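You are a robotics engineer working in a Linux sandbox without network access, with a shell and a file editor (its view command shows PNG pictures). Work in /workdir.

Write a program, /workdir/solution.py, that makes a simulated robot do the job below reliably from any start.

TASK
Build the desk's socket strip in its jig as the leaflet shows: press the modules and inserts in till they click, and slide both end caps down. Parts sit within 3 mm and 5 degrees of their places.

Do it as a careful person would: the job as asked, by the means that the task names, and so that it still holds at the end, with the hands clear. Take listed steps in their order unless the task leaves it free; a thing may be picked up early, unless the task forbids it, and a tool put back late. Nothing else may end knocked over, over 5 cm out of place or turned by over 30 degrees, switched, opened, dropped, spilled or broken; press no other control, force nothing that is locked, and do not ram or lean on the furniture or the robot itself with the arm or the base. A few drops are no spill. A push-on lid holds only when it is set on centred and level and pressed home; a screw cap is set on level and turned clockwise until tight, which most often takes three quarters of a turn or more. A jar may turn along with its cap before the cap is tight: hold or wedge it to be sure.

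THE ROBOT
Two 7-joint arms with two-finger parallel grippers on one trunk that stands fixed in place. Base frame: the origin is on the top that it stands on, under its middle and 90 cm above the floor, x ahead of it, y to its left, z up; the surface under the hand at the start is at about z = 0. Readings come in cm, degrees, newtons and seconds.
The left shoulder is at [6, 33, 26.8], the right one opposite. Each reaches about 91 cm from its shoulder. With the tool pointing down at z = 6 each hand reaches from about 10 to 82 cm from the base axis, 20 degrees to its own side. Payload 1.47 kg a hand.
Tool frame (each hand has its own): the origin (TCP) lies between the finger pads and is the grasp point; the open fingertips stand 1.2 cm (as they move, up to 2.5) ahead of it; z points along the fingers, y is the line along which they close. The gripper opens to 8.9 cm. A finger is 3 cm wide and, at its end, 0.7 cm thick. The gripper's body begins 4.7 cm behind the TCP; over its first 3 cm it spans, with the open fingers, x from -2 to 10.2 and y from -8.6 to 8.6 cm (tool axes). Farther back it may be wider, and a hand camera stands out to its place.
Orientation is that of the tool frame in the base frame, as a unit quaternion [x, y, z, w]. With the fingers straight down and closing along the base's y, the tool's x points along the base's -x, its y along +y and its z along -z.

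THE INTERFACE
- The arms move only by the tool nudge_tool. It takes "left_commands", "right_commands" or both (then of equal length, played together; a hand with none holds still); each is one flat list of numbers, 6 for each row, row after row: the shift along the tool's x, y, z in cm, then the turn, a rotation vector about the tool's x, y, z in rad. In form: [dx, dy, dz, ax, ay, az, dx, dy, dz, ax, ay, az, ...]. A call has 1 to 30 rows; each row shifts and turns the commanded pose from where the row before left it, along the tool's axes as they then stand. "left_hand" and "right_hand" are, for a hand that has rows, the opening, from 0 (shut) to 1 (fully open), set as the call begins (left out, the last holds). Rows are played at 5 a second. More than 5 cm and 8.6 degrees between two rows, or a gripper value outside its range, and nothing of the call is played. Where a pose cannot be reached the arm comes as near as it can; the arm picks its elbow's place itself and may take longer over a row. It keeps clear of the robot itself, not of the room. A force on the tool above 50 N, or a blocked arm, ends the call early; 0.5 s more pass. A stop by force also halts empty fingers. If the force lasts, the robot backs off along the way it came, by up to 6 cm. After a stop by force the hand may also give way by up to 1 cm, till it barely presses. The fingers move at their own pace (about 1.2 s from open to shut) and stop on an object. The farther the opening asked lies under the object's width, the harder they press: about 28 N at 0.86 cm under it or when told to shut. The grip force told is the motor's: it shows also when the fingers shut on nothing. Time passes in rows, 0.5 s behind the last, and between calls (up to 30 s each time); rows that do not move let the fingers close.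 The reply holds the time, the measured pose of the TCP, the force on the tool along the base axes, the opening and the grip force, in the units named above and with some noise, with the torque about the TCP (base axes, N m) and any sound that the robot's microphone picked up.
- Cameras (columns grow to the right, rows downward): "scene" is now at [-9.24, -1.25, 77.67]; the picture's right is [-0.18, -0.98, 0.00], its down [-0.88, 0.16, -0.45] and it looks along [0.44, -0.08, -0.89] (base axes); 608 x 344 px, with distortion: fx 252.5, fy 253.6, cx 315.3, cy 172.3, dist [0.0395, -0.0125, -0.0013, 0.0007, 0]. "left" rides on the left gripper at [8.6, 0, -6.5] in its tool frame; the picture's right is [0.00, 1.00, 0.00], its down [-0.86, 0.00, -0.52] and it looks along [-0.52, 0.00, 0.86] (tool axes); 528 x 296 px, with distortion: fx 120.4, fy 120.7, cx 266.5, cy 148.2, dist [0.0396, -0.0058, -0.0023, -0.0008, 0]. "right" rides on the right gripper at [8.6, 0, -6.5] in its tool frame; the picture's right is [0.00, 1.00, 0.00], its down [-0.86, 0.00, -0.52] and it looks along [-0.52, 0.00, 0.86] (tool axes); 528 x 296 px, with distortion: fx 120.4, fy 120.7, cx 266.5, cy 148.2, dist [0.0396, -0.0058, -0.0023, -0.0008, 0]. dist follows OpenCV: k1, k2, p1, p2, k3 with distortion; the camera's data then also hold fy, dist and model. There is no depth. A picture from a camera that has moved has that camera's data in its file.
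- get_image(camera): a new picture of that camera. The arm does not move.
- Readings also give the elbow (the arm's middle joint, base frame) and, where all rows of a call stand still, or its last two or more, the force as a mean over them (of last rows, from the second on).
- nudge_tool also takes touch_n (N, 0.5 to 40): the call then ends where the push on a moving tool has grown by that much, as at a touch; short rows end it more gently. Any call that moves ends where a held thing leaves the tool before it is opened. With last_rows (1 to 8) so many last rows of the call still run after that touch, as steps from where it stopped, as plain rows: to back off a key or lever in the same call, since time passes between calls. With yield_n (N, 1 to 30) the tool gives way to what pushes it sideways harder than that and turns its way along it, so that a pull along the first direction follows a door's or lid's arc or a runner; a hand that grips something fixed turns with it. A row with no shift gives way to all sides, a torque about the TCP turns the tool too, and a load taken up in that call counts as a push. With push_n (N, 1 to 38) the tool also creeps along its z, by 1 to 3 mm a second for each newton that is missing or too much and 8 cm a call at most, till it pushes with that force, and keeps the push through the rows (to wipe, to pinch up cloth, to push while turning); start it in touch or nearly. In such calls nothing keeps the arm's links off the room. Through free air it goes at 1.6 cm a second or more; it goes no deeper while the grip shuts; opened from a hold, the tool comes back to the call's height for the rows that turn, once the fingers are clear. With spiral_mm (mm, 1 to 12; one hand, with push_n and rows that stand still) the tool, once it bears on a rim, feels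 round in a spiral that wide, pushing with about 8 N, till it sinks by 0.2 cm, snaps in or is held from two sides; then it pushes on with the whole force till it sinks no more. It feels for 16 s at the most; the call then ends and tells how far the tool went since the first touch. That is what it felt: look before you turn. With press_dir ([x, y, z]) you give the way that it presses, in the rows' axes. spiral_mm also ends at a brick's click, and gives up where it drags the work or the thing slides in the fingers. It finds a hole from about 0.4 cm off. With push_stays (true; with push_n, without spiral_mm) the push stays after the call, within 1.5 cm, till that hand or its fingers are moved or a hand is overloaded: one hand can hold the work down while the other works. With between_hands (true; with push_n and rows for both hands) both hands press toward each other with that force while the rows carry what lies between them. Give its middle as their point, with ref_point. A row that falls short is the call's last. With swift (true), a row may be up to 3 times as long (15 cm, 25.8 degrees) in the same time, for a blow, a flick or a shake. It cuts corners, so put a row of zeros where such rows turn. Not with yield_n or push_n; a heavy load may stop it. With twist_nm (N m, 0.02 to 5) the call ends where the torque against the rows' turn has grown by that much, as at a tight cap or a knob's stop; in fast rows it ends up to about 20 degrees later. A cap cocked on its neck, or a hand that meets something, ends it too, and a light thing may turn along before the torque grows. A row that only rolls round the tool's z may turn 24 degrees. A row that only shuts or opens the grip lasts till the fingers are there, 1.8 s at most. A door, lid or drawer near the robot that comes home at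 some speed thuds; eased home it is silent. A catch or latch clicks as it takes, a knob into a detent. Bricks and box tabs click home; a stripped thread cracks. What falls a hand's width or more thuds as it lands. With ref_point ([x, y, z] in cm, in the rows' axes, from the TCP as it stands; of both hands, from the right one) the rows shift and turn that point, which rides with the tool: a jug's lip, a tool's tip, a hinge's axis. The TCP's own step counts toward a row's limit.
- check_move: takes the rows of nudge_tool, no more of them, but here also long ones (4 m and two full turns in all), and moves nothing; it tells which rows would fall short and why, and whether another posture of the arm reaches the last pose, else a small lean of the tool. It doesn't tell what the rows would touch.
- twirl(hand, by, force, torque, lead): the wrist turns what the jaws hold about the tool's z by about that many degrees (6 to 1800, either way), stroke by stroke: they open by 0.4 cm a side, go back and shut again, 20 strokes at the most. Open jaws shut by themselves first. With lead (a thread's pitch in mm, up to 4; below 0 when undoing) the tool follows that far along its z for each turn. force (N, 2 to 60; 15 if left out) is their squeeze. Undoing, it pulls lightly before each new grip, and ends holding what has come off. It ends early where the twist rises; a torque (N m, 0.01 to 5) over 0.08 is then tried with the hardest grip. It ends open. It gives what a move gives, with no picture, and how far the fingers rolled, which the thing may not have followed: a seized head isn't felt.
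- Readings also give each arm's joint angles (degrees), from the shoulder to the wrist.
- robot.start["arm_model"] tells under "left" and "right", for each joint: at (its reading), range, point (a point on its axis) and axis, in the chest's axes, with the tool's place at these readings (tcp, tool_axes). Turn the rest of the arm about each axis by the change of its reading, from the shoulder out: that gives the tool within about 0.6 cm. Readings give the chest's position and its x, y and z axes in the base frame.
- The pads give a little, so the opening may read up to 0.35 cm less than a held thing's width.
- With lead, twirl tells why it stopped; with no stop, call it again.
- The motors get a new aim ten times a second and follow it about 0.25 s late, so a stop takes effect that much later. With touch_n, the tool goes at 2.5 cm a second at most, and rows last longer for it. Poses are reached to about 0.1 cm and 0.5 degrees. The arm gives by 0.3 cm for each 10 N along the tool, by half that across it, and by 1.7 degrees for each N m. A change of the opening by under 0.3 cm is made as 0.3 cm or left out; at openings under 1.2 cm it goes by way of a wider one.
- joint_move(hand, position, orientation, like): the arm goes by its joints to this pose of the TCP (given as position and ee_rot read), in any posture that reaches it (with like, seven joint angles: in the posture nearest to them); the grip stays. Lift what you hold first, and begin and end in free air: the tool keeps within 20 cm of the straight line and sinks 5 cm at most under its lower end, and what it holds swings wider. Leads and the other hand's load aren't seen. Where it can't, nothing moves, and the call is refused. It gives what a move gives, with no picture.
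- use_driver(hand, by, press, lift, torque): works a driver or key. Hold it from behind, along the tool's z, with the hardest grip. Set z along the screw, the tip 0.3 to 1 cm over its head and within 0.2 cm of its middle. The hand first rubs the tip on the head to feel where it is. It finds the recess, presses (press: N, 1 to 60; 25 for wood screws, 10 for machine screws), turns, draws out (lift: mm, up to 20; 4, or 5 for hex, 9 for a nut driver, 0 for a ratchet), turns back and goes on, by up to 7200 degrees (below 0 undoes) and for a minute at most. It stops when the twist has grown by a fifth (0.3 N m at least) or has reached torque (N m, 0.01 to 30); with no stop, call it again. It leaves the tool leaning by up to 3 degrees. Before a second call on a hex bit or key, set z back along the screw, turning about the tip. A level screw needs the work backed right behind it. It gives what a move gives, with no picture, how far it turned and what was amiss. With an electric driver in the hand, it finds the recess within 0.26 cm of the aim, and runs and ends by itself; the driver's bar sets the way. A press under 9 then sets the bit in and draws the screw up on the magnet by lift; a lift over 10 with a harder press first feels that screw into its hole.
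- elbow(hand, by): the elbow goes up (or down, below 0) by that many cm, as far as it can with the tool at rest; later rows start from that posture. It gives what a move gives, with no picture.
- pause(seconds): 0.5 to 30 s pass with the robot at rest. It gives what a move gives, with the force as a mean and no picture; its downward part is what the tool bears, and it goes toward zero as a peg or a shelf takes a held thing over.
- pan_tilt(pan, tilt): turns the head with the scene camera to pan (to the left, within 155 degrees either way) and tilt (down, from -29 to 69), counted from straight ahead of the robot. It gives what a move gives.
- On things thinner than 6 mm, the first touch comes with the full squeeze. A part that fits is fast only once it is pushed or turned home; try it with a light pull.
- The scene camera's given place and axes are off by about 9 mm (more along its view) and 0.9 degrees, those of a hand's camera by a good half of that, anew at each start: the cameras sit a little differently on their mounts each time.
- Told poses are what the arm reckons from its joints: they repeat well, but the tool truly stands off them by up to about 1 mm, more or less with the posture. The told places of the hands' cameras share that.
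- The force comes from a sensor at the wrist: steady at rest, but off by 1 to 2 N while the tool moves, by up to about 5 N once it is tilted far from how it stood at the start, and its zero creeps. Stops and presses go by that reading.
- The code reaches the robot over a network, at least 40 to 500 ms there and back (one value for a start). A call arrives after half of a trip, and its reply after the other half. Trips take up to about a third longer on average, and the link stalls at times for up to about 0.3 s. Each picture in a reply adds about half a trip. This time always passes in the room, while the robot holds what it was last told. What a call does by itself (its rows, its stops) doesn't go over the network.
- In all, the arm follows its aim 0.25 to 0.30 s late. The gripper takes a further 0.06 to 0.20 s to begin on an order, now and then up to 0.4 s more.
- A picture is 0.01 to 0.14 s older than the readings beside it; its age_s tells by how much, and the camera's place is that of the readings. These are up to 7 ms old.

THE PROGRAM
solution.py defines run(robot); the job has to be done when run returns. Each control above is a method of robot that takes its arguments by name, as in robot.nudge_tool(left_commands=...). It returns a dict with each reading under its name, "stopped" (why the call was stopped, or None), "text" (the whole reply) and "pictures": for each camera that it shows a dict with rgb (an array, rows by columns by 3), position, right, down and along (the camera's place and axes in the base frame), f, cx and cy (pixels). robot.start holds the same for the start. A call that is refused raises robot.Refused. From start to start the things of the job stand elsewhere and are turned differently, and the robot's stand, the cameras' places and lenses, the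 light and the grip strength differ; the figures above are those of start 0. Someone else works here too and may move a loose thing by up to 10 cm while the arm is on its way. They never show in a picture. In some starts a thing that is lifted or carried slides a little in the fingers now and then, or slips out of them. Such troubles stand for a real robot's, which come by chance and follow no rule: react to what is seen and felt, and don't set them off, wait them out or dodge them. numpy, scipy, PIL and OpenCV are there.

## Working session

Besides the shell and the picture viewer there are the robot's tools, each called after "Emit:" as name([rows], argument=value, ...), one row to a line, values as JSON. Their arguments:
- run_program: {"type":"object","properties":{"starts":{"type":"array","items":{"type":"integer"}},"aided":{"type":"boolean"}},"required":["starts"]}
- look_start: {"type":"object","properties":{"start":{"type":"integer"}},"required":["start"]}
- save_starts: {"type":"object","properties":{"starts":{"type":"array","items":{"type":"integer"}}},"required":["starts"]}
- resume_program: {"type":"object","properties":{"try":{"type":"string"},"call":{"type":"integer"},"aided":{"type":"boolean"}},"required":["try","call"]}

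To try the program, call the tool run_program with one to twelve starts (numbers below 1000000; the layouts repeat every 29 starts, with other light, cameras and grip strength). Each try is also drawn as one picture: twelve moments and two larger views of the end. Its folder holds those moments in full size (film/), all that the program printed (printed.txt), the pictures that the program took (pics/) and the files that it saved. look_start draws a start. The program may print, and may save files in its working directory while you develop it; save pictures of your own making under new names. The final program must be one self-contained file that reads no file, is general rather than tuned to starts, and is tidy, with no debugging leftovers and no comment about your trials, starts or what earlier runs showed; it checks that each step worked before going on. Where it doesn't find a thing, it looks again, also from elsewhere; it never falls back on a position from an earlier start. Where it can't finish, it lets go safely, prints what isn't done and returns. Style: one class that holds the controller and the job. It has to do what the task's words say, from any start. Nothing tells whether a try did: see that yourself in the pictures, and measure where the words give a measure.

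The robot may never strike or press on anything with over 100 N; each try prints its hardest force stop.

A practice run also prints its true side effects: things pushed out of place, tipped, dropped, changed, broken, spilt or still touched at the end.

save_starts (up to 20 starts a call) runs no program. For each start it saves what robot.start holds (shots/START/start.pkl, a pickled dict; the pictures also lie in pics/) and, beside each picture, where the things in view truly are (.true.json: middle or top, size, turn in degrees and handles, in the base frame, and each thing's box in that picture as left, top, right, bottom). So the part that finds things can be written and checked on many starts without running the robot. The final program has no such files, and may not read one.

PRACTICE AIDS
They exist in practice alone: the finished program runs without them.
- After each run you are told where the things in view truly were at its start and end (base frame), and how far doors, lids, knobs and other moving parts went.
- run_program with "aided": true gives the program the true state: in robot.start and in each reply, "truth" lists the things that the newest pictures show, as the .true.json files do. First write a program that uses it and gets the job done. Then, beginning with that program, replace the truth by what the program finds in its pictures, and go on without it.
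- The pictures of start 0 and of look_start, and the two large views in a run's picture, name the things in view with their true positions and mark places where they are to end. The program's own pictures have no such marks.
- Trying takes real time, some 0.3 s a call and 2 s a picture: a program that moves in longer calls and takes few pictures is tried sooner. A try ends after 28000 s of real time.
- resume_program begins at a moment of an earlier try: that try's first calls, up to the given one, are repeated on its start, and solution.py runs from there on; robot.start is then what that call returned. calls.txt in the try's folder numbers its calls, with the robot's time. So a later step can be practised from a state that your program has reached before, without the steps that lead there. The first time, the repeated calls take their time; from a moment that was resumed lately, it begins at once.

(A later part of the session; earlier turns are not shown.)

```bash
cd /workdir; cat > /tmp/tab.py <<'E'
import json,pickle,glob,sys,os
for s in sorted(int(x) for x in os.listdir('shots')):
    if len(sys.argv)>1 and str(s) not in sys.argv[1:]: continue
    d=pickle.load(open(f'shots/{s}/start.pkl','rb'))
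    T={}
    for c in ['scene','left','right']:
        for t in json.load(open(f'shots/{s}/pics/000_{c}.true.json'))['things']:
            T[(t['name'],tuple(t['centre']))]=t
    p=d['pictures']
    print('==',s,'L',d['left_position'],'R',d['right_position'],'cam',p['scene']['position'],p['scene']['f'],p['scene']['rgb'].shape[:2],'hand f',p['left']['f'],p['right']['f'],p['left']['rgb'].shape[:2],d.get('head pan, tilt'))
    sh={'channel end cap':'cap','switch module':'sw','fuse module':'fu','white mains module':'wh','red mains module':'red','charging module':'chg','network module':'net','network insert':'ins','socket strip leaflet':'LEAF','green assembly board':'BOARD','socket strip channel':'CH'}
    print('  ','; '.join(f"{sh[t['name']]} {t['centre'][0]},{t['centre'][1]},{t['centre'][2]} y{t['yaw']:.0f}"+(f" TILT{t['tilt']}" if t.get('tilt') else '') for t in T.values() if t['name'] in sh))
E
python3 /tmp/tab.py
```

```text
== 0 L [36.54, 14.14, 31.25] R [36.83, -13.3, 35.46] cam [-9.24 -1.25 77.67] 252.5 (344, 608) hand f 120.4 120.4 (296, 528) [-10.4, 63.1]
   cap 21.5,23.2,3.1 y90; cap 38.8,-23.4,3.1 y-128; sw 28.6,-14.7,3.1 y165; fu 41.4,5.7,3.1 y7; wh 39.7,14.5,2.9 y127; wh 30.7,-1.0,2.9 y63; red 30.0,16.8,2.9 y-132; chg 42.0,-11.8,2.9 y94; net 22.1,-32.0,2.7 y-143 TILT14; ins 23.3,18.7,2.0 y-135; ins 36.4,-3.1,2.0 y179; LEAF 56.9,-4.8,13.3 y-90; BOARD 28.5,0.0,1.1 y-90; CH 21.5,0.0,2.6 y-90
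== 1 L [32.79, 21.44, 36.2] R [38.89, -4.37, 32.25] cam [  7.75   6.82 100.7 ] 431.8 (344, 608) hand f 120.4 120.4 (296, 528) None
   cap 21.7,31.7,3.1 y-41; cap 16.3,-12.9,3.1 y-13; sw 40.9,-9.6,3.1 y-43; fu 30.6,17.2,3.1 y-50; wh 39.4,22.3,2.9 y124; wh 31.9,-12.5,2.9 y81; red 30.8,26.1,2.9 y-116; chg 24.2,-12.5,2.9 y-4; net 25.9,-26.9,2.7 y-98 TILT20; ins 43.4,12.5,1.2 y-5; ins 29.8,-1.7,2.0 y10; LEAF 57.5,0.8,13.3 y-90; BOARD 28.5,5.0,1.1 y-90; CH 21.5,5.0,2.6 y-90
== 2 L [54.14, 30.5, 25.27] R [45.3, -9.4, 27.1] cam [-18.58 109.49  46.83] 471.0 (344, 608) hand f 120.4 120.4 (296, 528) None
   cap 22.0,24.7,3.1 y21; sw 27.8,-13.5,3.1 y63; fu 44.2,16.9,3.1 y0; wh 45.5,26.9,2.9 y-113; wh 46.7,-3.5,2.9 y74; red 34.1,26.8,2.9 y-143; chg 38.7,13.8,2.9 y0; net 38.3,-22.7,2.9 y61; ins 39.1,8.5,2.0 y-156; ins 38.4,-6.2,2.0 y79; LEAF 61.6,1.7,13.3 y-91; BOARD 33.5,5.0,1.1 y-90; CH 26.5,5.0,2.6 y-90
== 3 L [44.72, 11.62, 28.29] R [40.87, -21.72, 25.37] cam [ 7.98 71.83 48.14] 471.0 (344, 608) hand f 120.4 120.4 (296, 528) None
   cap 50.5,19.4,1.4 y-141 TILT90; cap 46.3,-33.2,3.1 y68; sw 34.9,-20.1,3.1 y-127; fu 31.9,7.8,3.1 y12; wh 46.4,3.6,2.9 y-35; wh 43.0,-20.5,2.9 y-109; red 46.0,13.2,2.9 y-60; chg 38.9,-1.6,2.9 y178; net 18.0,-26.7,2.6 y-8 TILT14; ins 39.4,3.5,2.0 y-149; ins 34.3,-11.9,2.0 y-80; BOARD 33.5,-10.0,1.1 y-90; LEAF 62.2,-10.5,13.3 y-92; CH 26.5,-10.0,2.6 y-90
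== 4 L [45.48, 8.46, 27.25] R [25.9, -67.77, 31.85] cam [ 6.95 61.18 45.83] 471.0 (344, 608) hand f 120.4 120.4 (296, 528) None
   cap 23.3,8.3,3.1 y-86; cap 22.9,-30.3,3.1 y149; sw 34.4,-23.7,3.1 y165; fu 30.1,7.5,3.1 y129; wh 41.6,3.5,2.9 y37; wh 41.6,-27.7,2.9 y-7; red 44.9,14.8,2.9 y158; chg 34.7,-4.0,2.9 y157; net 35.6,-38.7,2.9 y82; ins 46.5,-3.2,2.0 y-177; ins 27.7,-26.4,2.0 y170; LEAF 62.6,-6.2,13.3 y-90; BOARD 33.5,-10.0,1.1 y-90; CH 26.5,-10.0,2.6 y-90
== 5 L [40.21, 22.89, 27.3] R [37.46, -11.28, 30.38] cam [11.05 77.08 32.66] 471.0 (344, 608) hand f 120.4 120.4 (296, 528) None
   cap 22.4,18.1,3.1 y151; cap 37.6,-32.7,2.8 y165 TILT12; sw 32.8,-17.4,3.1 y-83; fu 33.5,4.8,3.1 y-80; wh 39.0,24.5,2.9 y107; wh 32.3,-10.3,2.9 y74; red 30.0,15.2,2.9 y-132; chg 29.1,0.3,2.9 y83; net 18.5,-20.8,2.9 y155; ins 41.0,3.2,2.0 y58; ins 45.6,-12.8,0.8 y-176 TILT85; LEAF 57.0,-4.3,13.3 y-92; BOARD 28.5,0.0,1.1 y-90; CH 21.5,0.0,2.6 y-90
== 6 L [41.92, 27.59, 26.02] R [38.36, -8.01, 34.83] cam [13.08 86.31 43.63] 471.0 (344, 608) hand f 120.4 120.4 (296, 528) None
   cap 19.3,31.4,3.1 y-22; cap 41.4,-17.1,3.1 y-98; sw 26.7,-7.6,3.1 y-153; fu 35.2,24.9,3.1 y147; wh 29.1,25.7,2.9 y177; wh 38.3,-0.2,2.9 y115; red 31.3,12.5,2.9 y-97; chg 42.2,28.9,2.9 y148; net 30.7,-20.5,2.9 y126; ins 42.0,21.8,2.0 y179; ins 32.8,3.8,2.0 y-18; LEAF 57.8,16.3,13.3 y-96; BOARD 28.5,10.0,1.1 y-90; CH 21.5,10.0,2.6 y-90
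== 7 L [40.16, 23.03, 27.46] R [36.59, -13.98, 36.08] cam [  2.45 -73.22  49.53] 471.0 (344, 608) hand f 120.4 120.4 (296, 528) None
   cap 33.1,32.3,3.1 y113; cap 30.1,-25.4,3.1 y135; sw 23.1,-11.8,3.1 y-97; fu 39.7,6.3,3.1 y113; wh 39.7,25.4,2.9 y-35; wh 30.3,-0.2,2.9 y-114; red 32.9,8.5,2.9 y-94; chg 27.8,23.6,2.9 y72; net 41.6,-22.6,2.9 y-51; ins 39.8,16.3,2.0 y75; ins 40.7,-10.9,2.0 y-153; LEAF 54.9,4.2,13.3 y-92; BOARD 28.5,5.0,1.1 y-90; CH 21.5,5.0,2.6 y-90
== 8 L [36.87, 13.1, 32.65] R [35.01, -17.4, 34.95] cam [ 10.33 -82.75  32.13] 471.0 (344, 608) hand f 120.4 120.4 (296, 528) None
   cap 41.5,25.3,3.1 y103; cap 31.0,-30.3,3.1 y-18; sw 34.5,-22.0,3.1 y-90; fu 34.8,3.8,3.1 y-16; wh 40.0,10.5,2.9 y-90; wh 40.8,-12.8,2.9 y-166; red 36.5,19.0,2.9 y-90; chg 33.0,-2.9,2.9 y173; net 18.1,-27.3,2.6 y80 TILT14; ins 45.5,7.7,2.0 y-92; ins 47.2,-6.3,2.0 y140; CH 26.5,-5.0,2.6 y-90; BOARD 33.5,-5.0,1.1 y-90; LEAF 62.9,-5.0,13.3 y-94
== 9 L [36.81, 13.37, 35.1] R [39.45, -24.19, 27.47] cam [ 8.12 78.29 32.55] 471.0 (344, 608) hand f 120.4 120.4 (296, 528) None
   cap 46.5,25.6,3.1 y-163; cap 36.0,-29.7,3.1 y-57; sw 34.5,-22.0,3.1 y-90; fu 33.3,-0.6,3.1 y-9; wh 36.7,17.0,2.9 y144; wh 37.4,-14.0,2.9 y-18; red 28.7,14.9,2.9 y49; chg 44.4,-18.2,2.9 y-26; net 20.8,-34.4,2.9 y91; ins 40.3,6.0,2.0 y21; ins 43.9,-23.8,2.0 y-15; BOARD 33.5,-5.0,1.1 y-90; CH 26.5,-5.0,2.6 y-90; LEAF 61.0,2.4,13.3 y-93
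== 10 L [40.48, 22.35, 31.68] R [44.11, -14.02, 27.81] cam [  8.84 -77.25  40.87] 471.0 (344, 608) hand f 120.4 120.4 (296, 528) None
   cap 15.1,12.7,1.4 y-85 TILT90; cap 45.1,-23.2,3.1 y-69; sw 34.5,-12.0,3.1 y-90; fu 35.9,21.9,3.1 y36; wh 44.5,20.9,2.9 y-113; wh 40.1,-6.8,2.9 y-173; red 36.5,29.0,2.9 y-90; chg 46.6,-2.6,2.9 y150; net 18.2,-24.2,2.6 y80 TILT14; ins 31.1,29.3,2.0 y-92; ins 42.5,-12.0,2.0 y-90; LEAF 62.5,-6.4,13.3 y-92; BOARD 33.5,5.0,1.1 y-90; CH 26.5,5.0,2.6 y-90
== 11 L [42.11, 19.28, 28.25] R [43.3, -16.38, 29.41] cam [ 1.6  74.43 51.18] 471.0 (344, 608) hand f 120.4 120.4 (296, 528) None
   cap 17.8,24.1,3.1 y-160; cap 16.0,-20.0,3.1 y-147; sw 31.9,-17.2,3.1 y36; fu 39.0,5.3,3.1 y-59; wh 38.6,19.6,2.9 y1; wh 38.2,-9.1,2.9 y161; red 26.0,21.0,2.9 y-147; chg 40.9,-1.7,2.9 y106; net 19.1,-27.3,2.9 y65; ins 29.0,11.5,2.0 y156; ins 41.3,-17.0,2.0 y-114; LEAF 58.7,2.7,13.3 y-96; BOARD 28.5,0.0,1.1 y-90
== 12 L [45.92, 5.28, 23.19] R [35.36, -29.9, 33.76] cam [ 2.82 71.44 44.56] 450.4 (344, 608) hand f 120.4 120.4 (296, 528) None
   cap 28.9,26.1,1.3 y-83 TILT85; cap 38.5,-31.5,3.1 y-153; sw 34.1,-24.3,3.1 y-121; fu 29.7,-4.7,3.1 y99; wh 37.0,4.4,2.9 y47; wh 40.8,-14.5,2.9 y-64; red 28.3,10.2,2.9 y-89; chg 39.4,11.3,2.9 y76; net 33.1,-40.7,2.9 y-85; ins 28.3,0.6,2.0 y-42; ins 28.8,-15.6,2.0 y-72; LEAF 57.5,-12.3,13.3 y-90; BOARD 28.5,-10.0,1.1 y-90; CH 21.5,-10.0,2.6 y-90
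== 13 L [43.93, 14.52, 29.51] R [34.59, -18.46, 34.43] cam [ -3.08  -8.79 100.79] 389.5 (344, 608) hand f 120.4 120.4 (296, 528) None
   cap 14.5,25.5,3.1 y-71; cap 19.9,-26.9,3.1 y-23; sw 29.5,-17.0,3.1 y-90; fu 33.1,5.9,3.1 y172; wh 30.5,14.0,2.9 y51; wh 36.7,-5.4,2.9 y39; red 40.2,18.0,2.9 y-35; chg 42.0,10.0,2.9 y-166; net 27.6,-24.5,2.9 y38; ins 37.0,6.3,2.0 y70; ins 35.1,-16.7,2.0 y44; LEAF 57.5,2.0,13.3 y-93; BOARD 28.5,0.0,1.1 y-90; CH 21.5,0.0,2.6 y-90
== 14 L [35.45, 16.59, 33.84] R [37.99, -9.35, 34.17] cam [ 6.49 82.51 47.93] 425.2 (344, 608) hand f 120.4 120.4 (296, 528) None
   cap 25.5,34.4,1.3 y-106 TILT85; cap 15.0,-11.3,3.1 y0; sw 28.5,-6.5,3.1 y156; fu 40.1,7.0,3.1 y-53; wh 40.7,18.0,2.9 y-159; wh 37.4,-7.4,2.9 y-173; red 30.5,22.6,2.9 y108; chg 42.1,1.4,2.9 y75; net 39.5,-28.1,2.9 y114; ins 31.8,15.9,2.0 y105; ins 40.0,-14.4,2.0 y-123; LEAF 58.0,1.8,13.3 y-93; BOARD 28.5,0.0,1.1 y-90; CH 21.5,0.0,2.6 y-90
== 15 L [50.7, 8.97, 31.15] R [33.72, -31.77, 35.48] cam [12.83 62.42 42.41] 471.0 (344, 608) hand f 120.4 120.4 (296, 528) None
   cap 27.1,8.9,3.1 y-10; cap 22.1,-31.4,3.1 y151; sw 45.3,-28.0,3.1 y9; fu 39.6,-9.2,3.1 y15; wh 46.7,0.0,2.9 y-178; wh 35.3,-23.6,2.9 y-73; red 35.1,8.5,2.9 y11; chg 44.7,9.4,2.9 y-170; net 46.8,-37.3,2.9 y-164; ins 35.0,1.6,2.0 y76; ins 46.0,-19.4,2.0 y-171; LEAF 62.5,-8.1,13.3 y-88; BOARD 33.5,-10.0,1.1 y-90; CH 26.5,-10.0,2.6 y-90
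== 16 L [46.27, -1.03, 32.65] R [40.94, -39.7, 30.31] cam [-10.07 -88.94  39.27] 471.0 (344, 608) hand f 120.4 120.4 (296, 528) None
   cap 22.7,-32.2,3.1 y-123; sw 37.3,-27.2,3.1 y-55; fu 40.1,-9.3,3.1 y-111; wh 44.3,4.0,2.9 y83; wh 35.3,-19.3,2.9 y2; red 39.2,14.1,2.9 y17; chg 47.4,-10.0,2.9 y23; net 22.6,-42.1,2.7 y-180 TILT19; ins 39.1,8.5,2.0 y-101; ins 48.4,-16.0,1.2 y6; LEAF 62.2,-9.5,13.3 y-90; BOARD 33.5,-10.0,1.1 y-90; CH 26.5,-10.0,2.6 y-90
== 17 L [42.85, 17.45, 30.81] R [37.12, -12.41, 34.73] cam [ 7.56 72.01 52.65] 466.9 (344, 608) hand f 120.4 120.4 (296, 528) None
   cap 15.2,21.6,1.3 y2 TILT85; cap 44.6,-28.4,3.1 y55; sw 40.6,-17.8,3.1 y-102; fu 43.9,6.4,3.1 y110; wh 36.5,15.3,2.9 y-7; wh 35.0,-7.3,2.9 y69; red 46.2,18.3,2.9 y-64; chg 44.0,-1.0,2.9 y-171; net 18.5,-18.3,2.7 y41 TILT14; ins 37.8,10.0,2.0 y138; ins 41.2,-13.6,2.0 y31; LEAF 62.3,-8.5,13.3 y-94; BOARD 33.5,0.0,1.1 y-90; CH 26.5,0.0,2.6 y-90
== 18 L [42.1, 27.22, 26.99] R [37.92, -9.71, 30.08] cam [  3.56 -71.87  49.74] 471.0 (344, 608) hand f 120.4 120.4 (296, 528) None
   cap 25.0,26.6,3.1 y2; cap 41.4,-24.2,3.1 y124; sw 37.9,-5.1,3.1 y95; fu 43.8,13.5,3.1 y-94; wh 42.8,18.7,2.9 y102; wh 40.9,1.0,2.9 y-19; red 35.9,16.0,2.9 y169; chg 46.3,-8.6,2.9 y173; net 33.4,-16.9,2.9 y86; ins 45.6,8.6,2.0 y-134; ins 40.0,-9.6,2.0 y-155; LEAF 61.3,-5.7,13.3 y-95; BOARD 33.5,5.0,1.1 y-90; CH 26.5,5.0,2.6 y-90
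== 19 L [34.88, 17.84, 33.59] R [37.75, -10.49, 35.11] cam [13.98 78.65 36.69] 471.0 (344, 608) hand f 120.4 120.4 (296, 528) None
   cap 21.6,25.4,3.1 y37; cap 17.3,-29.0,3.1 y20; sw 28.6,-9.5,3.1 y-17; fu 31.4,6.7,3.1 y-124; wh 31.3,13.9,2.9 y-38; wh 24.3,-18.4,2.9 y80; red 36.9,24.5,2.9 y-5; chg 44.6,24.1,1.1 y180 TILT88; net 34.7,-24.6,2.9 y140; ins 45.3,7.4,0.9 y-101 TILT84; ins 41.8,-12.1,2.0 y140; LEAF 58.4,0.8,13.3 y-92; BOARD 28.5,0.0,1.1 y-90; CH 21.5,0.0,2.6 y-90
== 20 L [35.95, 15.54, 33.99] R [42.51, -18.23, 30.3] cam [ 7.57 74.29 47.45] 453.7 (344, 608) hand f 120.4 120.4 (296, 528) None
   cap 19.1,24.4,3.1 y23; sw 39.6,-0.5,3.1 y-28; fu 26.9,24.6,3.1 y-110; wh 41.1,13.1,2.9 y-81; wh 29.2,-10.7,2.9 y176; red 28.3,17.4,2.9 y92; chg 29.8,0.4,2.9 y-44; net 28.3,-32.4,2.6 y119 TILT13; ins 35.9,22.5,2.0 y156; ins 34.4,-11.6,2.0 y-60; LEAF 57.7,-0.4,13.3 y-92; BOARD 28.5,0.0,1.1 y-90; CH 21.5,0.0,2.6 y-90
== 21 L [42.37, 18.59, 26.55] R [39.84, -23.5, 26.71] cam [ 1.39 64.49 49.61] 457.1 (344, 608) hand f 120.4 120.4 (296, 528) None
   cap 23.6,19.2,3.1 y3; cap 21.5,-25.2,3.1 y15; sw 38.4,-5.8,3.1 y-76; fu 40.8,3.5,3.1 y-163; wh 40.0,10.5,2.9 y-90; wh 43.5,-15.2,2.9 y-4; red 32.6,19.6,2.9 y-26; chg 49.6,12.2,1.4 y-178 TILT76; net 41.2,-37.1,2.7 y-147 TILT14; ins 45.0,2.0,2.0 y53; ins 33.6,-11.5,2.0 y-146; BOARD 33.5,-5.0,1.1 y-90; CH 26.5,-5.0,2.6 y-90
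== 22 L [38.67, 6.01, 30.81] R [38.59, -25.42, 29.03] cam [10.67 69.38 52.94] 431.2 (344, 608) hand f 120.4 120.4 (296, 528) None
   cap 22.5,22.8,2.8 y178 TILT12; cap 40.6,-39.4,3.1 y-167; sw 29.5,-27.0,3.1 y-90; fu 30.9,0.0,3.1 y8; wh 38.7,8.5,2.9 y-127; wh 34.8,-21.5,2.9 y-93; red 31.5,14.0,2.9 y-90; chg 32.3,-10.8,2.9 y-98; net 20.7,-34.6,2.9 y115; ins 25.0,14.3,2.0 y108; ins 45.0,-26.6,0.8 y160 TILT85; LEAF 58.0,-8.7,13.3 y-95; BOARD 28.5,-10.0,1.1 y-90; CH 21.5,-10.0,2.6 y-90
== 23 L [38.17, 8.93, 34.75] R [41.57, -20.32, 28.94] cam [ 2.08 71.83 30.82] 471.0 (344, 608) hand f 120.4 120.4 (296, 528) None
   cap 22.7,20.6,3.1 y-92; cap 38.2,-31.2,3.1 y-32; sw 37.0,-21.0,3.1 y85; fu 36.2,0.2,3.1 y5; wh 36.7,9.0,2.9 y115; wh 35.4,-12.6,2.9 y-154; red 46.1,11.0,2.9 y-143; chg 45.9,-8.2,2.9 y11; net 45.6,-24.3,2.9 y-110; ins 44.0,19.0,2.0 y-90; ins 49.8,-16.9,0.8 y-161 TILT85; BOARD 33.5,-5.0,1.1 y-90; LEAF 61.5,-2.0,13.3 y-89; CH 26.5,-5.0,2.6 y-90
== 24 L [37.39, 27.14, 29.4] R [38.94, -4.11, 31.67] cam [  4.73 -78.69  33.46] 471.0 (344, 608) hand f 120.4 120.4 (296, 528) None
   cap 23.7,33.3,3.1 y-59; cap 32.9,-27.8,2.8 y-146 TILT11; sw 33.2,-0.5,3.1 y-179; fu 36.7,13.0,3.1 y-20; wh 38.9,22.0,2.9 y43; wh 45.4,1.7,2.9 y71; red 36.5,29.0,2.9 y-90; chg 37.6,5.9,2.9 y14; net 24.9,-18.2,2.9 y145; ins 45.3,17.9,2.0 y-121; ins 49.9,-9.3,0.9 y89 TILT84; BOARD 33.5,5.0,1.1 y-90; LEAF 61.4,4.3,13.3 y-90; CH 26.5,5.0,2.6 y-90
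== 25 L [40.15, 23.02, 32.86] R [38.66, -6.19, 30.27] cam [ -4.48 109.22  54.03] 471.0 (344, 608) hand f 120.4 120.4 (296, 528) None
   cap 23.3,25.3,3.1 y-32; cap 34.4,-20.2,3.1 y82; sw 46.6,2.0,3.1 y88; fu 43.2,11.8,3.1 y-157; wh 39.0,19.0,2.9 y100; wh 39.9,-5.1,2.9 y-130; red 39.5,25.8,2.9 y-176; chg 41.5,-12.0,2.9 y-79; net 45.8,-21.3,2.9 y-168; ins 44.9,27.6,2.0 y127; ins 35.8,-11.0,2.0 y28; BOARD 33.5,5.0,1.1 y-90; CH 26.5,5.0,2.6 y-90; LEAF 63.0,4.4,13.3 y-94
== 26 L [32.82, 32.66, 36.23] R [46.31, -0.35, 33.3] cam [ 5.   80.15 48.75] 471.0 (344, 608) hand f 120.4 120.4 (296, 528) None
   cap 26.1,28.3,3.1 y-173; cap 19.7,3.2,3.1 y1; sw 37.5,-8.8,3.1 y105; fu 42.2,16.7,3.1 y-145; wh 36.7,25.0,2.9 y-8; wh 41.6,-1.4,2.9 y-46; red 32.3,34.9,2.9 y-109; chg 34.9,6.1,2.9 y-132; net 39.7,-19.8,2.9 y44; ins 46.7,22.1,2.0 y118; ins 46.0,4.4,2.0 y133; LEAF 61.8,16.1,13.3 y-88; BOARD 33.5,10.0,1.1 y-90; CH 26.5,10.0,2.6 y-90
== 27 L [37.07, 12.79, 30.28] R [41.97, -19.54, 26.91] cam [21.55 75.39 53.04] 466.8 (344, 608) hand f 120.4 120.4 (296, 528) None
   cap 20.8,23.4,3.1 y155; cap 43.9,-32.5,3.1 y-154; sw 37.6,-21.5,3.1 y10; fu 34.7,0.3,3.1 y-32; wh 28.1,15.4,2.9 y-20; wh 44.3,-10.8,2.9 y21; red 40.0,12.0,2.9 y90; chg 45.0,4.2,2.9 y-4; net 24.2,-27.9,2.9 y24; ins 35.0,12.7,2.0 y144; ins 33.5,-23.8,2.0 y65; LEAF 62.0,-8.5,13.3 y-97; BOARD 33.5,-5.0,1.1 y-90; CH 26.5,-5.0,2.6 y-90
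== 28 L [34.77, 18.04, 35.94] R [35.19, -17.16, 33.01] cam [ 0.55 70.34 52.97] 436.9 (344, 608) hand f 120.4 120.4 (296, 528) None
   cap 22.1,27.5,3.1 y-145; cap 16.2,-18.9,3.1 y-163; sw 35.1,-12.8,3.1 y118; fu 38.5,9.5,3.1 y-162; wh 30.1,15.4,2.9 y-135; wh 38.6,-6.4,2.9 y-83; red 30.2,24.4,2.9 y-74; chg 41.8,2.6,2.9 y-167; net 24.1,-30.6,2.9 y128; ins 36.7,17.2,2.0 y63; ins 34.5,-17.4,2.0 y28; BOARD 28.5,0.0,1.1 y-90; CH 21.5,0.0,2.6 y-90; LEAF 57.5,3.8,13.3 y-88
== 29 L [34.53, 18.47, 34.46] R [36.94, -13.05, 35.31] cam [ 4.59 69.82 49.52] 441.6 (344, 608) hand f 120.4 120.4 (296, 528) None
   cap 21.5,23.2,3.1 y90; cap 38.8,-23.4,3.1 y-128; sw 28.6,-14.7,3.1 y165; fu 41.4,5.7,3.1 y7; wh 39.7,14.5,2.9 y127; wh 30.7,-1.0,2.9 y63; red 30.0,16.8,2.9 y-132; chg 42.0,-11.8,2.9 y94; net 22.1,-32.0,2.7 y-143 TILT14; ins 23.3,18.7,2.0 y-135; ins 36.4,-3.1,2.0 y179; LEAF 56.9,-4.8,13.3 y-90; BOARD 28.5,0.0,1.1 y-90; CH 21.5,0.0,2.6 y-90
== 30 L [39.49, 24.1, 31.36] R [38.88, -5.13, 35.6] cam [ 10.49 -78.83  31.57] 471.0 (344, 608) hand f 120.4 120.4 (296, 528) None
   cap 21.7,31.7,3.1 y-41; cap 16.3,-12.9,3.1 y-13; sw 40.9,-9.6,3.1 y-43; fu 30.6,17.2,3.1 y-50; wh 39.4,22.3,2.9 y124; wh 31.9,-12.5,2.9 y81; red 30.8,26.1,2.9 y-116; chg 24.2,-12.5,2.9 y-4; net 25.9,-26.9,2.7 y-98 TILT20; ins 43.4,12.5,1.2 y-5; ins 29.8,-1.7,2.0 y10; LEAF 57.5,0.8,13.3 y-90; BOARD 28.5,5.0,1.1 y-90; CH 21.5,5.0,2.6 y-90
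== 31 L [38.32, 25.84, 33.87] R [38.43, -7.57, 34.86] cam [12.26 77.63 43.2 ] 471.0 (344, 608) hand f 120.4 120.4 (296, 528) None
   cap 22.0,24.7,3.1 y21; cap 16.2,-6.7,1.3 y-5 TILT85; sw 27.8,-13.5,3.1 y63; fu 44.2,16.9,3.1 y0; wh 45.5,26.9,2.9 y-113; wh 46.7,-3.5,2.9 y74; red 34.1,26.8,2.9 y-143; chg 38.7,13.8,2.9 y0; net 38.3,-22.7,2.9 y61; ins 39.1,8.5,2.0 y-156; ins 38.4,-6.2,2.0 y79; LEAF 61.6,1.7,13.3 y-91; BOARD 33.5,5.0,1.1 y-90; CH 26.5,5.0,2.6 y-90
== 32 L [37.85, 9.73, 28.98] R [41.53, -20.44, 25.65] cam [ -5.09 -84.31  37.25] 471.0 (344, 608) hand f 120.4 120.4 (296, 528) None
   cap 50.5,19.4,1.4 y-141 TILT90; cap 46.3,-33.2,3.1 y68; sw 34.9,-20.1,3.1 y-127; fu 31.9,7.8,3.1 y12; wh 46.4,3.6,2.9 y-35; wh 43.0,-20.5,2.9 y-109; red 46.0,13.2,2.9 y-60; chg 38.9,-1.6,2.9 y178; net 18.0,-26.7,2.6 y-8 TILT14; ins 39.4,3.5,2.0 y-149; ins 34.3,-11.9,2.0 y-80; LEAF 62.2,-10.5,13.3 y-92; BOARD 33.5,-10.0,1.1 y-90; CH 26.5,-10.0,2.6 y-90
== 58 L [40.27, 22.82, 31.47] R [35.1, -17.38, 32.63] cam [ 2.03 14.95 97.46] 422.0 (344, 608) hand f 120.4 120.4 (296, 528) None
   cap 21.5,23.2,3.1 y90; cap 38.8,-23.4,3.1 y-128; sw 28.6,-14.7,3.1 y165; fu 41.4,5.7,3.1 y7; wh 39.7,14.5,2.9 y127; wh 30.7,-1.0,2.9 y63; red 30.0,16.8,2.9 y-132; chg 42.0,-11.8,2.9 y94; net 22.1,-32.0,2.7 y-143 TILT14; ins 23.3,18.7,2.0 y-135; ins 36.4,-3.1,2.0 y179; LEAF 56.9,-4.8,13.3 y-90; BOARD 28.5,0.0,1.1 y-90; CH 21.5,0.0,2.6 y-90
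== 61 L [37.59, 11.04, 33.32] R [40.19, -22.94, 31.57] cam [11.98 73.05 46.63] 471.0 (344, 608) hand f 120.4 120.4 (296, 528) None
   cap 50.5,19.4,1.4 y-141 TILT90; cap 46.3,-33.2,3.1 y68; sw 34.9,-20.1,3.1 y-127; fu 31.9,7.8,3.1 y12; wh 46.4,3.6,2.9 y-35; wh 43.0,-20.5,2.9 y-109; red 46.0,13.2,2.9 y-60; chg 38.9,-1.6,2.9 y178; net 18.0,-26.7,2.6 y-8 TILT14; ins 39.4,3.5,2.0 y-149; ins 34.3,-11.9,2.0 y-80; LEAF 62.2,-10.5,13.3 y-92; BOARD 33.5,-10.0,1.1 y-90; CH 26.5,-10.0,2.6 y-90
== 87 L [43.3, 16.32, 25.63] R [36.02, -15.43, 35.79] cam [ 3.53 69.45 49.82] 434.9 (344, 608) hand f 120.4 120.4 (296, 528) None
   cap 21.5,23.2,3.1 y90; cap 38.8,-23.4,3.1 y-128; sw 28.6,-14.7,3.1 y165; fu 41.4,5.7,3.1 y7; wh 39.7,14.5,2.9 y127; wh 30.7,-1.0,2.9 y63; red 30.0,16.8,2.9 y-132; chg 42.0,-11.8,2.9 y94; net 22.1,-32.0,2.7 y-143 TILT14; ins 23.3,18.7,2.0 y-135; ins 36.4,-3.1,2.0 y179; LEAF 56.9,-4.8,13.3 y-90; BOARD 28.5,0.0,1.1 y-90; CH 21.5,0.0,2.6 y-90
```

```bash
cd /workdir; python3 -c "
import cv2,numpy as np
a=cv2.imread('shots/9/pics/000_scene.png')[100:300,70:310]
b=cv2.imread('shots/6/pics/000_scene.png')[90:320,0:240]
a=cv2.resize(a,None,fx=4,fy=4,interpolation=cv2.INTER_CUBIC);b=cv2.resize(b[:200],None,fx=4,fy=4,interpolation=cv2.INTER_CUBIC)
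cv2.imwrite('/tmp/a.png',np.hstack([a,b]))
"
cat > solution.py <<'E'
import numpy as np, pickle, json
from scipy.spatial.transform import Rotation as Rot

def down(yaw):
    return Rot.from_euler('z',yaw,degrees=True).as_matrix()@np.diag([-1.,1,-1])
def Ry(d): return Rot.from_euler('y',d,degrees=True).as_matrix()
class J:
    def __init__(s,r):
        s.r=r; s.o=r.start; s.n=0; s.log=[]
    def pose(s,h):
        return np.array(s.o[h+'_position'],float),Rot.from_quat(s.o[h+'_ee_rot']).as_matrix()
    def go(s,h,p,R,**k):
        p0,R0=s.pose(h); p=np.array(p,float)
        rv=Rot.from_matrix(R0.T@R).as_rotvec()
        n=max(1,int(np.ceil(np.linalg.norm(p-p0)/4)),int(np.ceil(np.degrees(np.linalg.norm(rv))/8)))
        rows=[];Rc=R0
        for i in range(n):
            rows+=list(Rc.T@(p-p0)/n)+list(rv/n); Rc=Rc@Rot.from_rotvec(rv/n).as_matrix()
        s.o=s.r.nudge_tool(**{h+'_commands':[float(x) for x in rows]},**k)
        q,Q=s.pose(h)
        print(h,p,q,np.degrees(Rot.from_matrix(Q.T@R).magnitude()).round(2),s.o['stopped'],list(s.o['pictures']),s.o['time_s'])
    def cam_at(s,h,c,R):
        s.go(h,np.array(c)-R@np.array([8.6,0,-6.5]),R)
    def snap(s,h):
        o=s.r.get_image(camera=h)
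        s.log.append(o)
def run(robot):
    j=J(robot)
    j.go('left',[30,30,32],down(0))
    print(j.o['text']); print(j.o.keys())
    R=Ry(-30)@down(0)
    for c in [(33,-4.8,28),(38,6,28),(38,-15,28),(36,-15,21),(36,-4.8,21),(36,6,21)]:
        j.cam_at('right',c,R); j.snap('right')
    print(j.log[-1]['text'],j.log[-1].keys())
    j.cam_at('right',(30,0,28),R)
    R=Ry(31)@down(0)
    for c in [(21.5,0,22),(21.5,9,17),(21.5,0,17),(21.5,-9,17),(28.6,-14.7,17),(30.7,-1,17),(30,16,17),(22,21,17),(39,-20,17),(41,-11,17),(40,5,17)]:
        j.cam_at('right',c,R); j.snap('right')
    pickle.dump(j.log,open('log.pkl','wb'))
E
```

```text
(no output)
```

View /tmp/a.png

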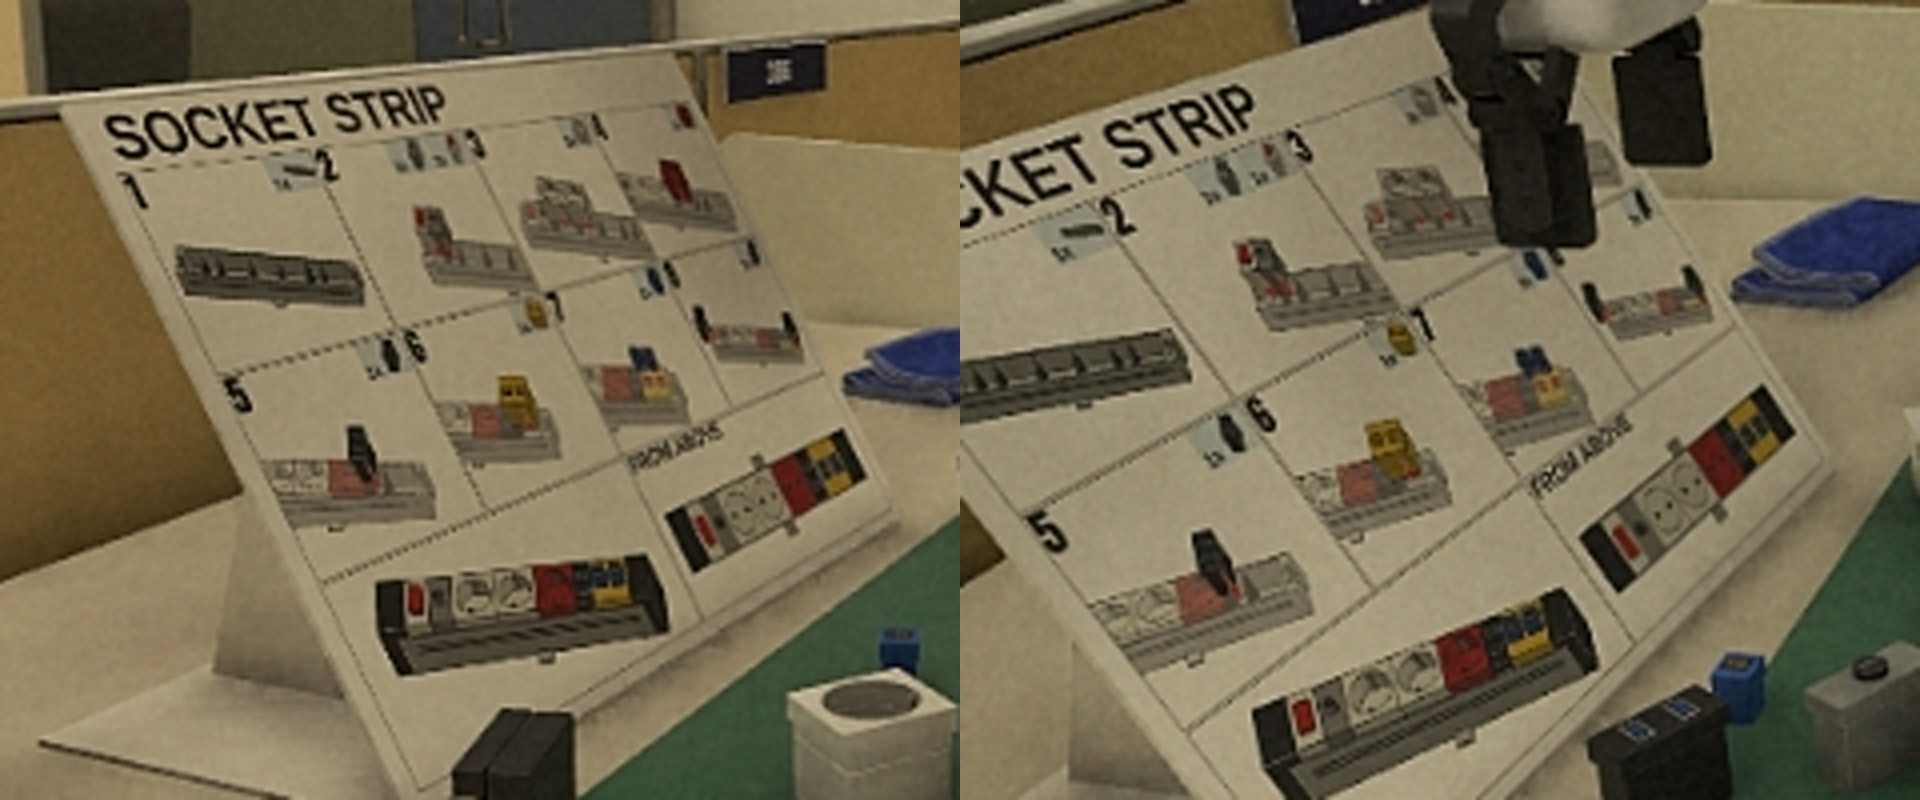

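Emit:
run_program(starts=[0], aided=true)

```text
start 0: the program ran to its end; ended at 45 s after 36 calls; force stops 0; side effects: none; picture: runs/003_start0/film.png
truly, at the start (base frame, cm): channel end cap middle [21.5, 23.2, 3.1], turned 90.0 degrees; channel end cap middle [38.8, -23.4, 3.1], turned -128.0 degrees; switch module middle [28.6, -14.7, 3.1], turned 165.0 degrees; fuse module middle [41.4, 5.7, 3.1], turned 7.0 degrees; white mains module middle [39.7, 14.5, 2.9], turned 127.0 degrees; white mains module middle [30.7, -1.0, 2.9], turned 63.0 degrees; red mains module middle [30.0, 16.8, 2.9], turned -132.0 degrees; charging module middle [42.0, -11.8, 2.9], turned 94.0 degrees; network module middle [22.1, -32.0, 2.7], turned -143.0 degrees; network insert middle [23.3, 18.7, 2.0], turned -135.0 degrees; network insert middle [36.4, -3.1, 2.0], turned 179.0 degrees; socket strip leaflet middle [56.9, -4.8, 13.3], turned -90.0 degrees; green assembly board middle [28.5, 0.0, 1.1], turned -90.0 degrees; socket strip channel middle [21.5, 0.0, 2.6], turned -90.0 degrees; spray bottle trigger middle [64.9, 36.7, 22.5], turned to -0.0 degrees (shut 0.0, open 20.0); sponge middle [38.0, 46.0, 1.6]
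truly, at the end (base frame, cm): channel end cap middle [21.5, 23.2, 3.1], turned 90.0 degrees; channel end cap middle [38.8, -23.4, 3.1], turned -128.0 degrees; switch module middle [32.0, -15.8, 1.9], turned 161.0 degrees; fuse module middle [41.4, 5.7, 3.1], turned 7.0 degrees; white mains module middle [39.7, 14.5, 2.9], turned 127.0 degrees; white mains module middle [30.7, -1.0, 2.9], turned 63.0 degrees; red mains module middle [30.0, 16.8, 2.9], turned -132.0 degrees; charging module middle [42.0, -11.8, 2.9], turned 94.0 degrees; network module middle [22.1, -32.0, 2.7], turned -143.0 degrees; network insert middle [23.3, 18.7, 2.0], turned -135.0 degrees; network insert middle [36.4, -3.1, 2.0], turned 179.0 degrees; socket strip leaflet middle [57.6, -4.4, 13.3], turned -89.0 degrees; green assembly board middle [28.5, 0.0, 1.1], turned -90.0 degrees; socket strip channel middle [21.5, 0.0, 2.6], turned -90.0 degrees; sponge middle [38.0, 46.0, 1.6]; spray bottle trigger middle [64.9, 36.7, 22.5], turned to -0.0 degrees (shut 0.0, open 20.0)
truly, parts that move: spray bottle trigger turns from 0 (shut) to 20 (open) degrees: -0 at the start, -0 to -0 on the way, -0 at the end; left desk cable flap turns from 0 (shut) to 105 (open) degrees: -0 at the start, -0 to -0 on the way, -0 at the end
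50.69, 47.52]
right_position: [36.82, -13.3, 35.45]
right_ee_rot: [0.0, 1.0, 0.0, 0.0]
right_contact_force: [0.0, 0.2, 0.0]
right_moment: [-0.02, 0.0, 0.0]
right_grip_width: 8.88
right_gripper_force: 0.0
right_joint angles: [59.2, -23.4, -20.9, 117.3, -8.1, 84.8, -139.3]
right_elbow: [3.91, -40.1, 55.6]
left joints allow a turn about the tool's z of: [110.0, -360.0]
chest position: [-0.01, 0.01, 26.78]
chest axes: [[1.0, 0.0001, 0.0], [-0.0001, 1.0, 0.0], [0.0, 0.0, 1.0]]
head pan, tilt: [-10.4, 63.1]
dict_keys(['stopped', 'text', 'time_s', 'left_position', 'left_ee_rot', 'left_contact_force', 'left_moment', 'left_grip_width', 'left_gripper_force', 'left_joint angles', 'left_elbow', 'right_position', 'right_ee_rot', 'right_contact_force', 'right_moment', 'right_grip_width', 'right_gripper_force', 'right_joint angles', 'right_elbow', "left joints allow a turn about the tool's z of", 'chest position', 'chest axes', 'head pan, tilt', 'truth', 'pictures'])
right [43.69781847 -4.8        26.67083488] [43.74 -4.81 26.71] 0.43 None [] 3.3
right [48.69781847  6.         26.67083488] [48.62  5.93 26.88] 0.54 None [] 6.0
right [ 48.69781847 -15.          26.67083488] [ 48.83 -14.9   26.65] 0.31 None [] 9.2
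right [ 46.69781847 -15.          19.67083488] [ 46.62 -14.95  19.65] 0.26 None [] 10.9
right [46.69781847 -4.8        19.67083488] [46.69 -4.98 19.69] 0.36 None [] 13.6
right [46.69781847  6.         19.67083488] [46.7   6.07 19.68] 0.31 None [] 15.5
taken dict_keys(['stopped', 'text', 'taken', 'truth', 'pictures'])
right [40.69781847  0.         26.67083488] [40.7   0.07 26.63] 0.43 None [] 18.1
right [25.5238913  0.        11.9990851] [25.45 -0.03 12.  ] 0.3 None [] 20.5
right [25.5238913  9.         6.9990851] [25.64  8.85  7.1 ] 0.34 None [] 23.2
right [25.5238913  0.         6.9990851] [25.46  0.07  6.89] 0.27 None [] 25.9
right [25.5238913 -9.         6.9990851] [25.46 -8.98  7.05] 0.49 None [] 27.8
right [ 32.6238913 -14.7         6.9990851] [ 32.76 -14.68   6.97] 0.45 None [] 29.6
right [34.7238913 -1.         6.9990851] [34.63 -1.06  7.01] 0.36 None [] 32.4
right [34.0238913 16.         6.9990851] [33.93 16.04  6.97] 0.42 None [] 34.6
right [26.0238913 21.         6.9990851] [26.11 21.02  7.04] 0.3 None [] 36.6
right [ 43.0238913 -20.          6.9990851] [ 42.96 -19.99   6.92] 0.3 None [] 40.3
right [ 45.0238913 -11.          6.9990851] [ 45.01 -10.98   7.  ] 0.25 None [] 42.1
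right [44.0238913  5.         6.9990851] [44.07  5.02  6.88] 0.4 None [] 44.3
```

```bash
cd /workdir; ls runs runs/003_start0 runs/003_start0/*/; cat runs/003_start0/calls.txt | head; head -20 runs/003_start0/printed.txt; cat > mont.py <<'E'
import cv2,numpy as np,sys
def mont(ims,cols,out,scale=1):
    ims=[cv2.resize(i,None,fx=scale,fy=scale,interpolation=cv2.INTER_CUBIC) for i in ims]
    h=max(i.shape[0] for i in ims);w=max(i.shape[1] for i in ims)
    ims=[np.pad(i,((0,h-i.shape[0]),(0,w-i.shape[1]),(0,0))) for i in ims]
    while len(ims)%cols: ims.append(ims[0]*0)
    cv2.imwrite(out,np.vstack([np.hstack(ims[i:i+cols]) for i in range(0,len(ims),cols)]))
if __name__=='__main__':
    mont([cv2.imread(f) for f in sys.argv[4:]],int(sys.argv[2]),sys.argv[1],float(sys.argv[3]))
E
F=($(ls runs/003_start0/pics/*right.png)); echo ${F[@]}; python3 mont.py /tmp/a.png 2 1.8 ${F[@]:1:6};  python3 mont.py /tmp/b.png 2 1.8 ${F[@]:7:6}
```

```text
runs:
003_start0

runs/003_start0:
calls.txt
film
film.png
log.pkl
pics
printed.txt
solution.py

runs/003_start0/film/:
00_0s.png
01_6s.png
02_6s.png
03_11s.png
04_18s.png
05_23s.png
06_23s.png
07_30s.png
08_35s.png
09_40s.png
10_40s.png
11_45s.png

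runs/003_start0/pics/:
000_left.json
000_left.png
000_right.json
000_right.png
000_scene.json
000_scene.png
003_right.json
003_right.png
006_right.json
006_right.png
008_right.json
008_right.png
010_right.json
010_right.png
013_right.json
013_right.png
015_right.json
015_right.png
019_right.json
019_right.png
022_right.json
022_right.png
024_right.json
024_right.png
026_right.json
026_right.png
029_right.json
029_right.png
031_right.json
031_right.png
034_right.json
034_right.png
036_right.json
036_right.png
039_right.json
039_right.png
041_right.json
041_right.png
043_right.json
043_right.png
1 1.7 s nudge_tool
2 3.3 s nudge_tool
3 3.6 s get_image
4 6.0 s nudge_tool
5 6.3 s get_image
6 9.2 s nudge_tool
7 9.5 s get_image
8 10.9 s nudge_tool
9 11.2 s get_image
10 13.6 s nudge_tool
left [30. 30. 32.] [29.91 29.99 31.96] 0.26 None [] 1.7
time_s: 1.7
left_position: [29.91, 29.99, 31.96]
left_ee_rot: [0.0, 1.0, -0.002, 0.001]
left_contact_force: [0.4, 0.2, 0.2]
left_moment: [-0.03, 0.06, 0.0]
left_grip_width: 8.88
left_gripper_force: 0.0
left_joint angles: [49.6, -55.1, -25.0, 139.0, -20.2, 93.1, -146.5]
left_elbow: [-6.1, 50.69, 47.52]
right_position: [36.82, -13.3, 35.45]
right_ee_rot: [0.0, 1.0, 0.0, 0.0]
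right_contact_force: [0.0, 0.2, 0.0]
right_moment: [-0.02, 0.0, 0.0]
right_grip_width: 8.88
right_gripper_force: 0.0
right_joint angles: [59.2, -23.4, -20.9, 117.3, -8.1, 84.8, -139.3]
right_elbow: [3.91, -40.1, 55.6]
left joints allow a turn about the tool's z of: [110.0, -360.0]
chest position: [-0.01, 0.01, 26.78]
runs/003_start0/pics/000_right.png runs/003_start0/pics/003_right.png runs/003_start0/pics/006_right.png runs/003_start0/pics/008_right.png runs/003_start0/pics/010_right.png runs/003_start0/pics/013_right.png runs/003_start0/pics/015_right.png runs/003_start0/pics/019_right.png runs/003_start0/pics/022_right.png runs/003_start0/pics/024_right.png runs/003_start0/pics/026_right.png runs/003_start0/pics/029_right.png runs/003_start0/pics/031_right.png runs/003_start0/pics/034_right.png runs/003_start0/pics/036_right.png runs/003_start0/pics/039_right.png runs/003_start0/pics/041_right.png runs/003_start0/pics/043_right.png
```

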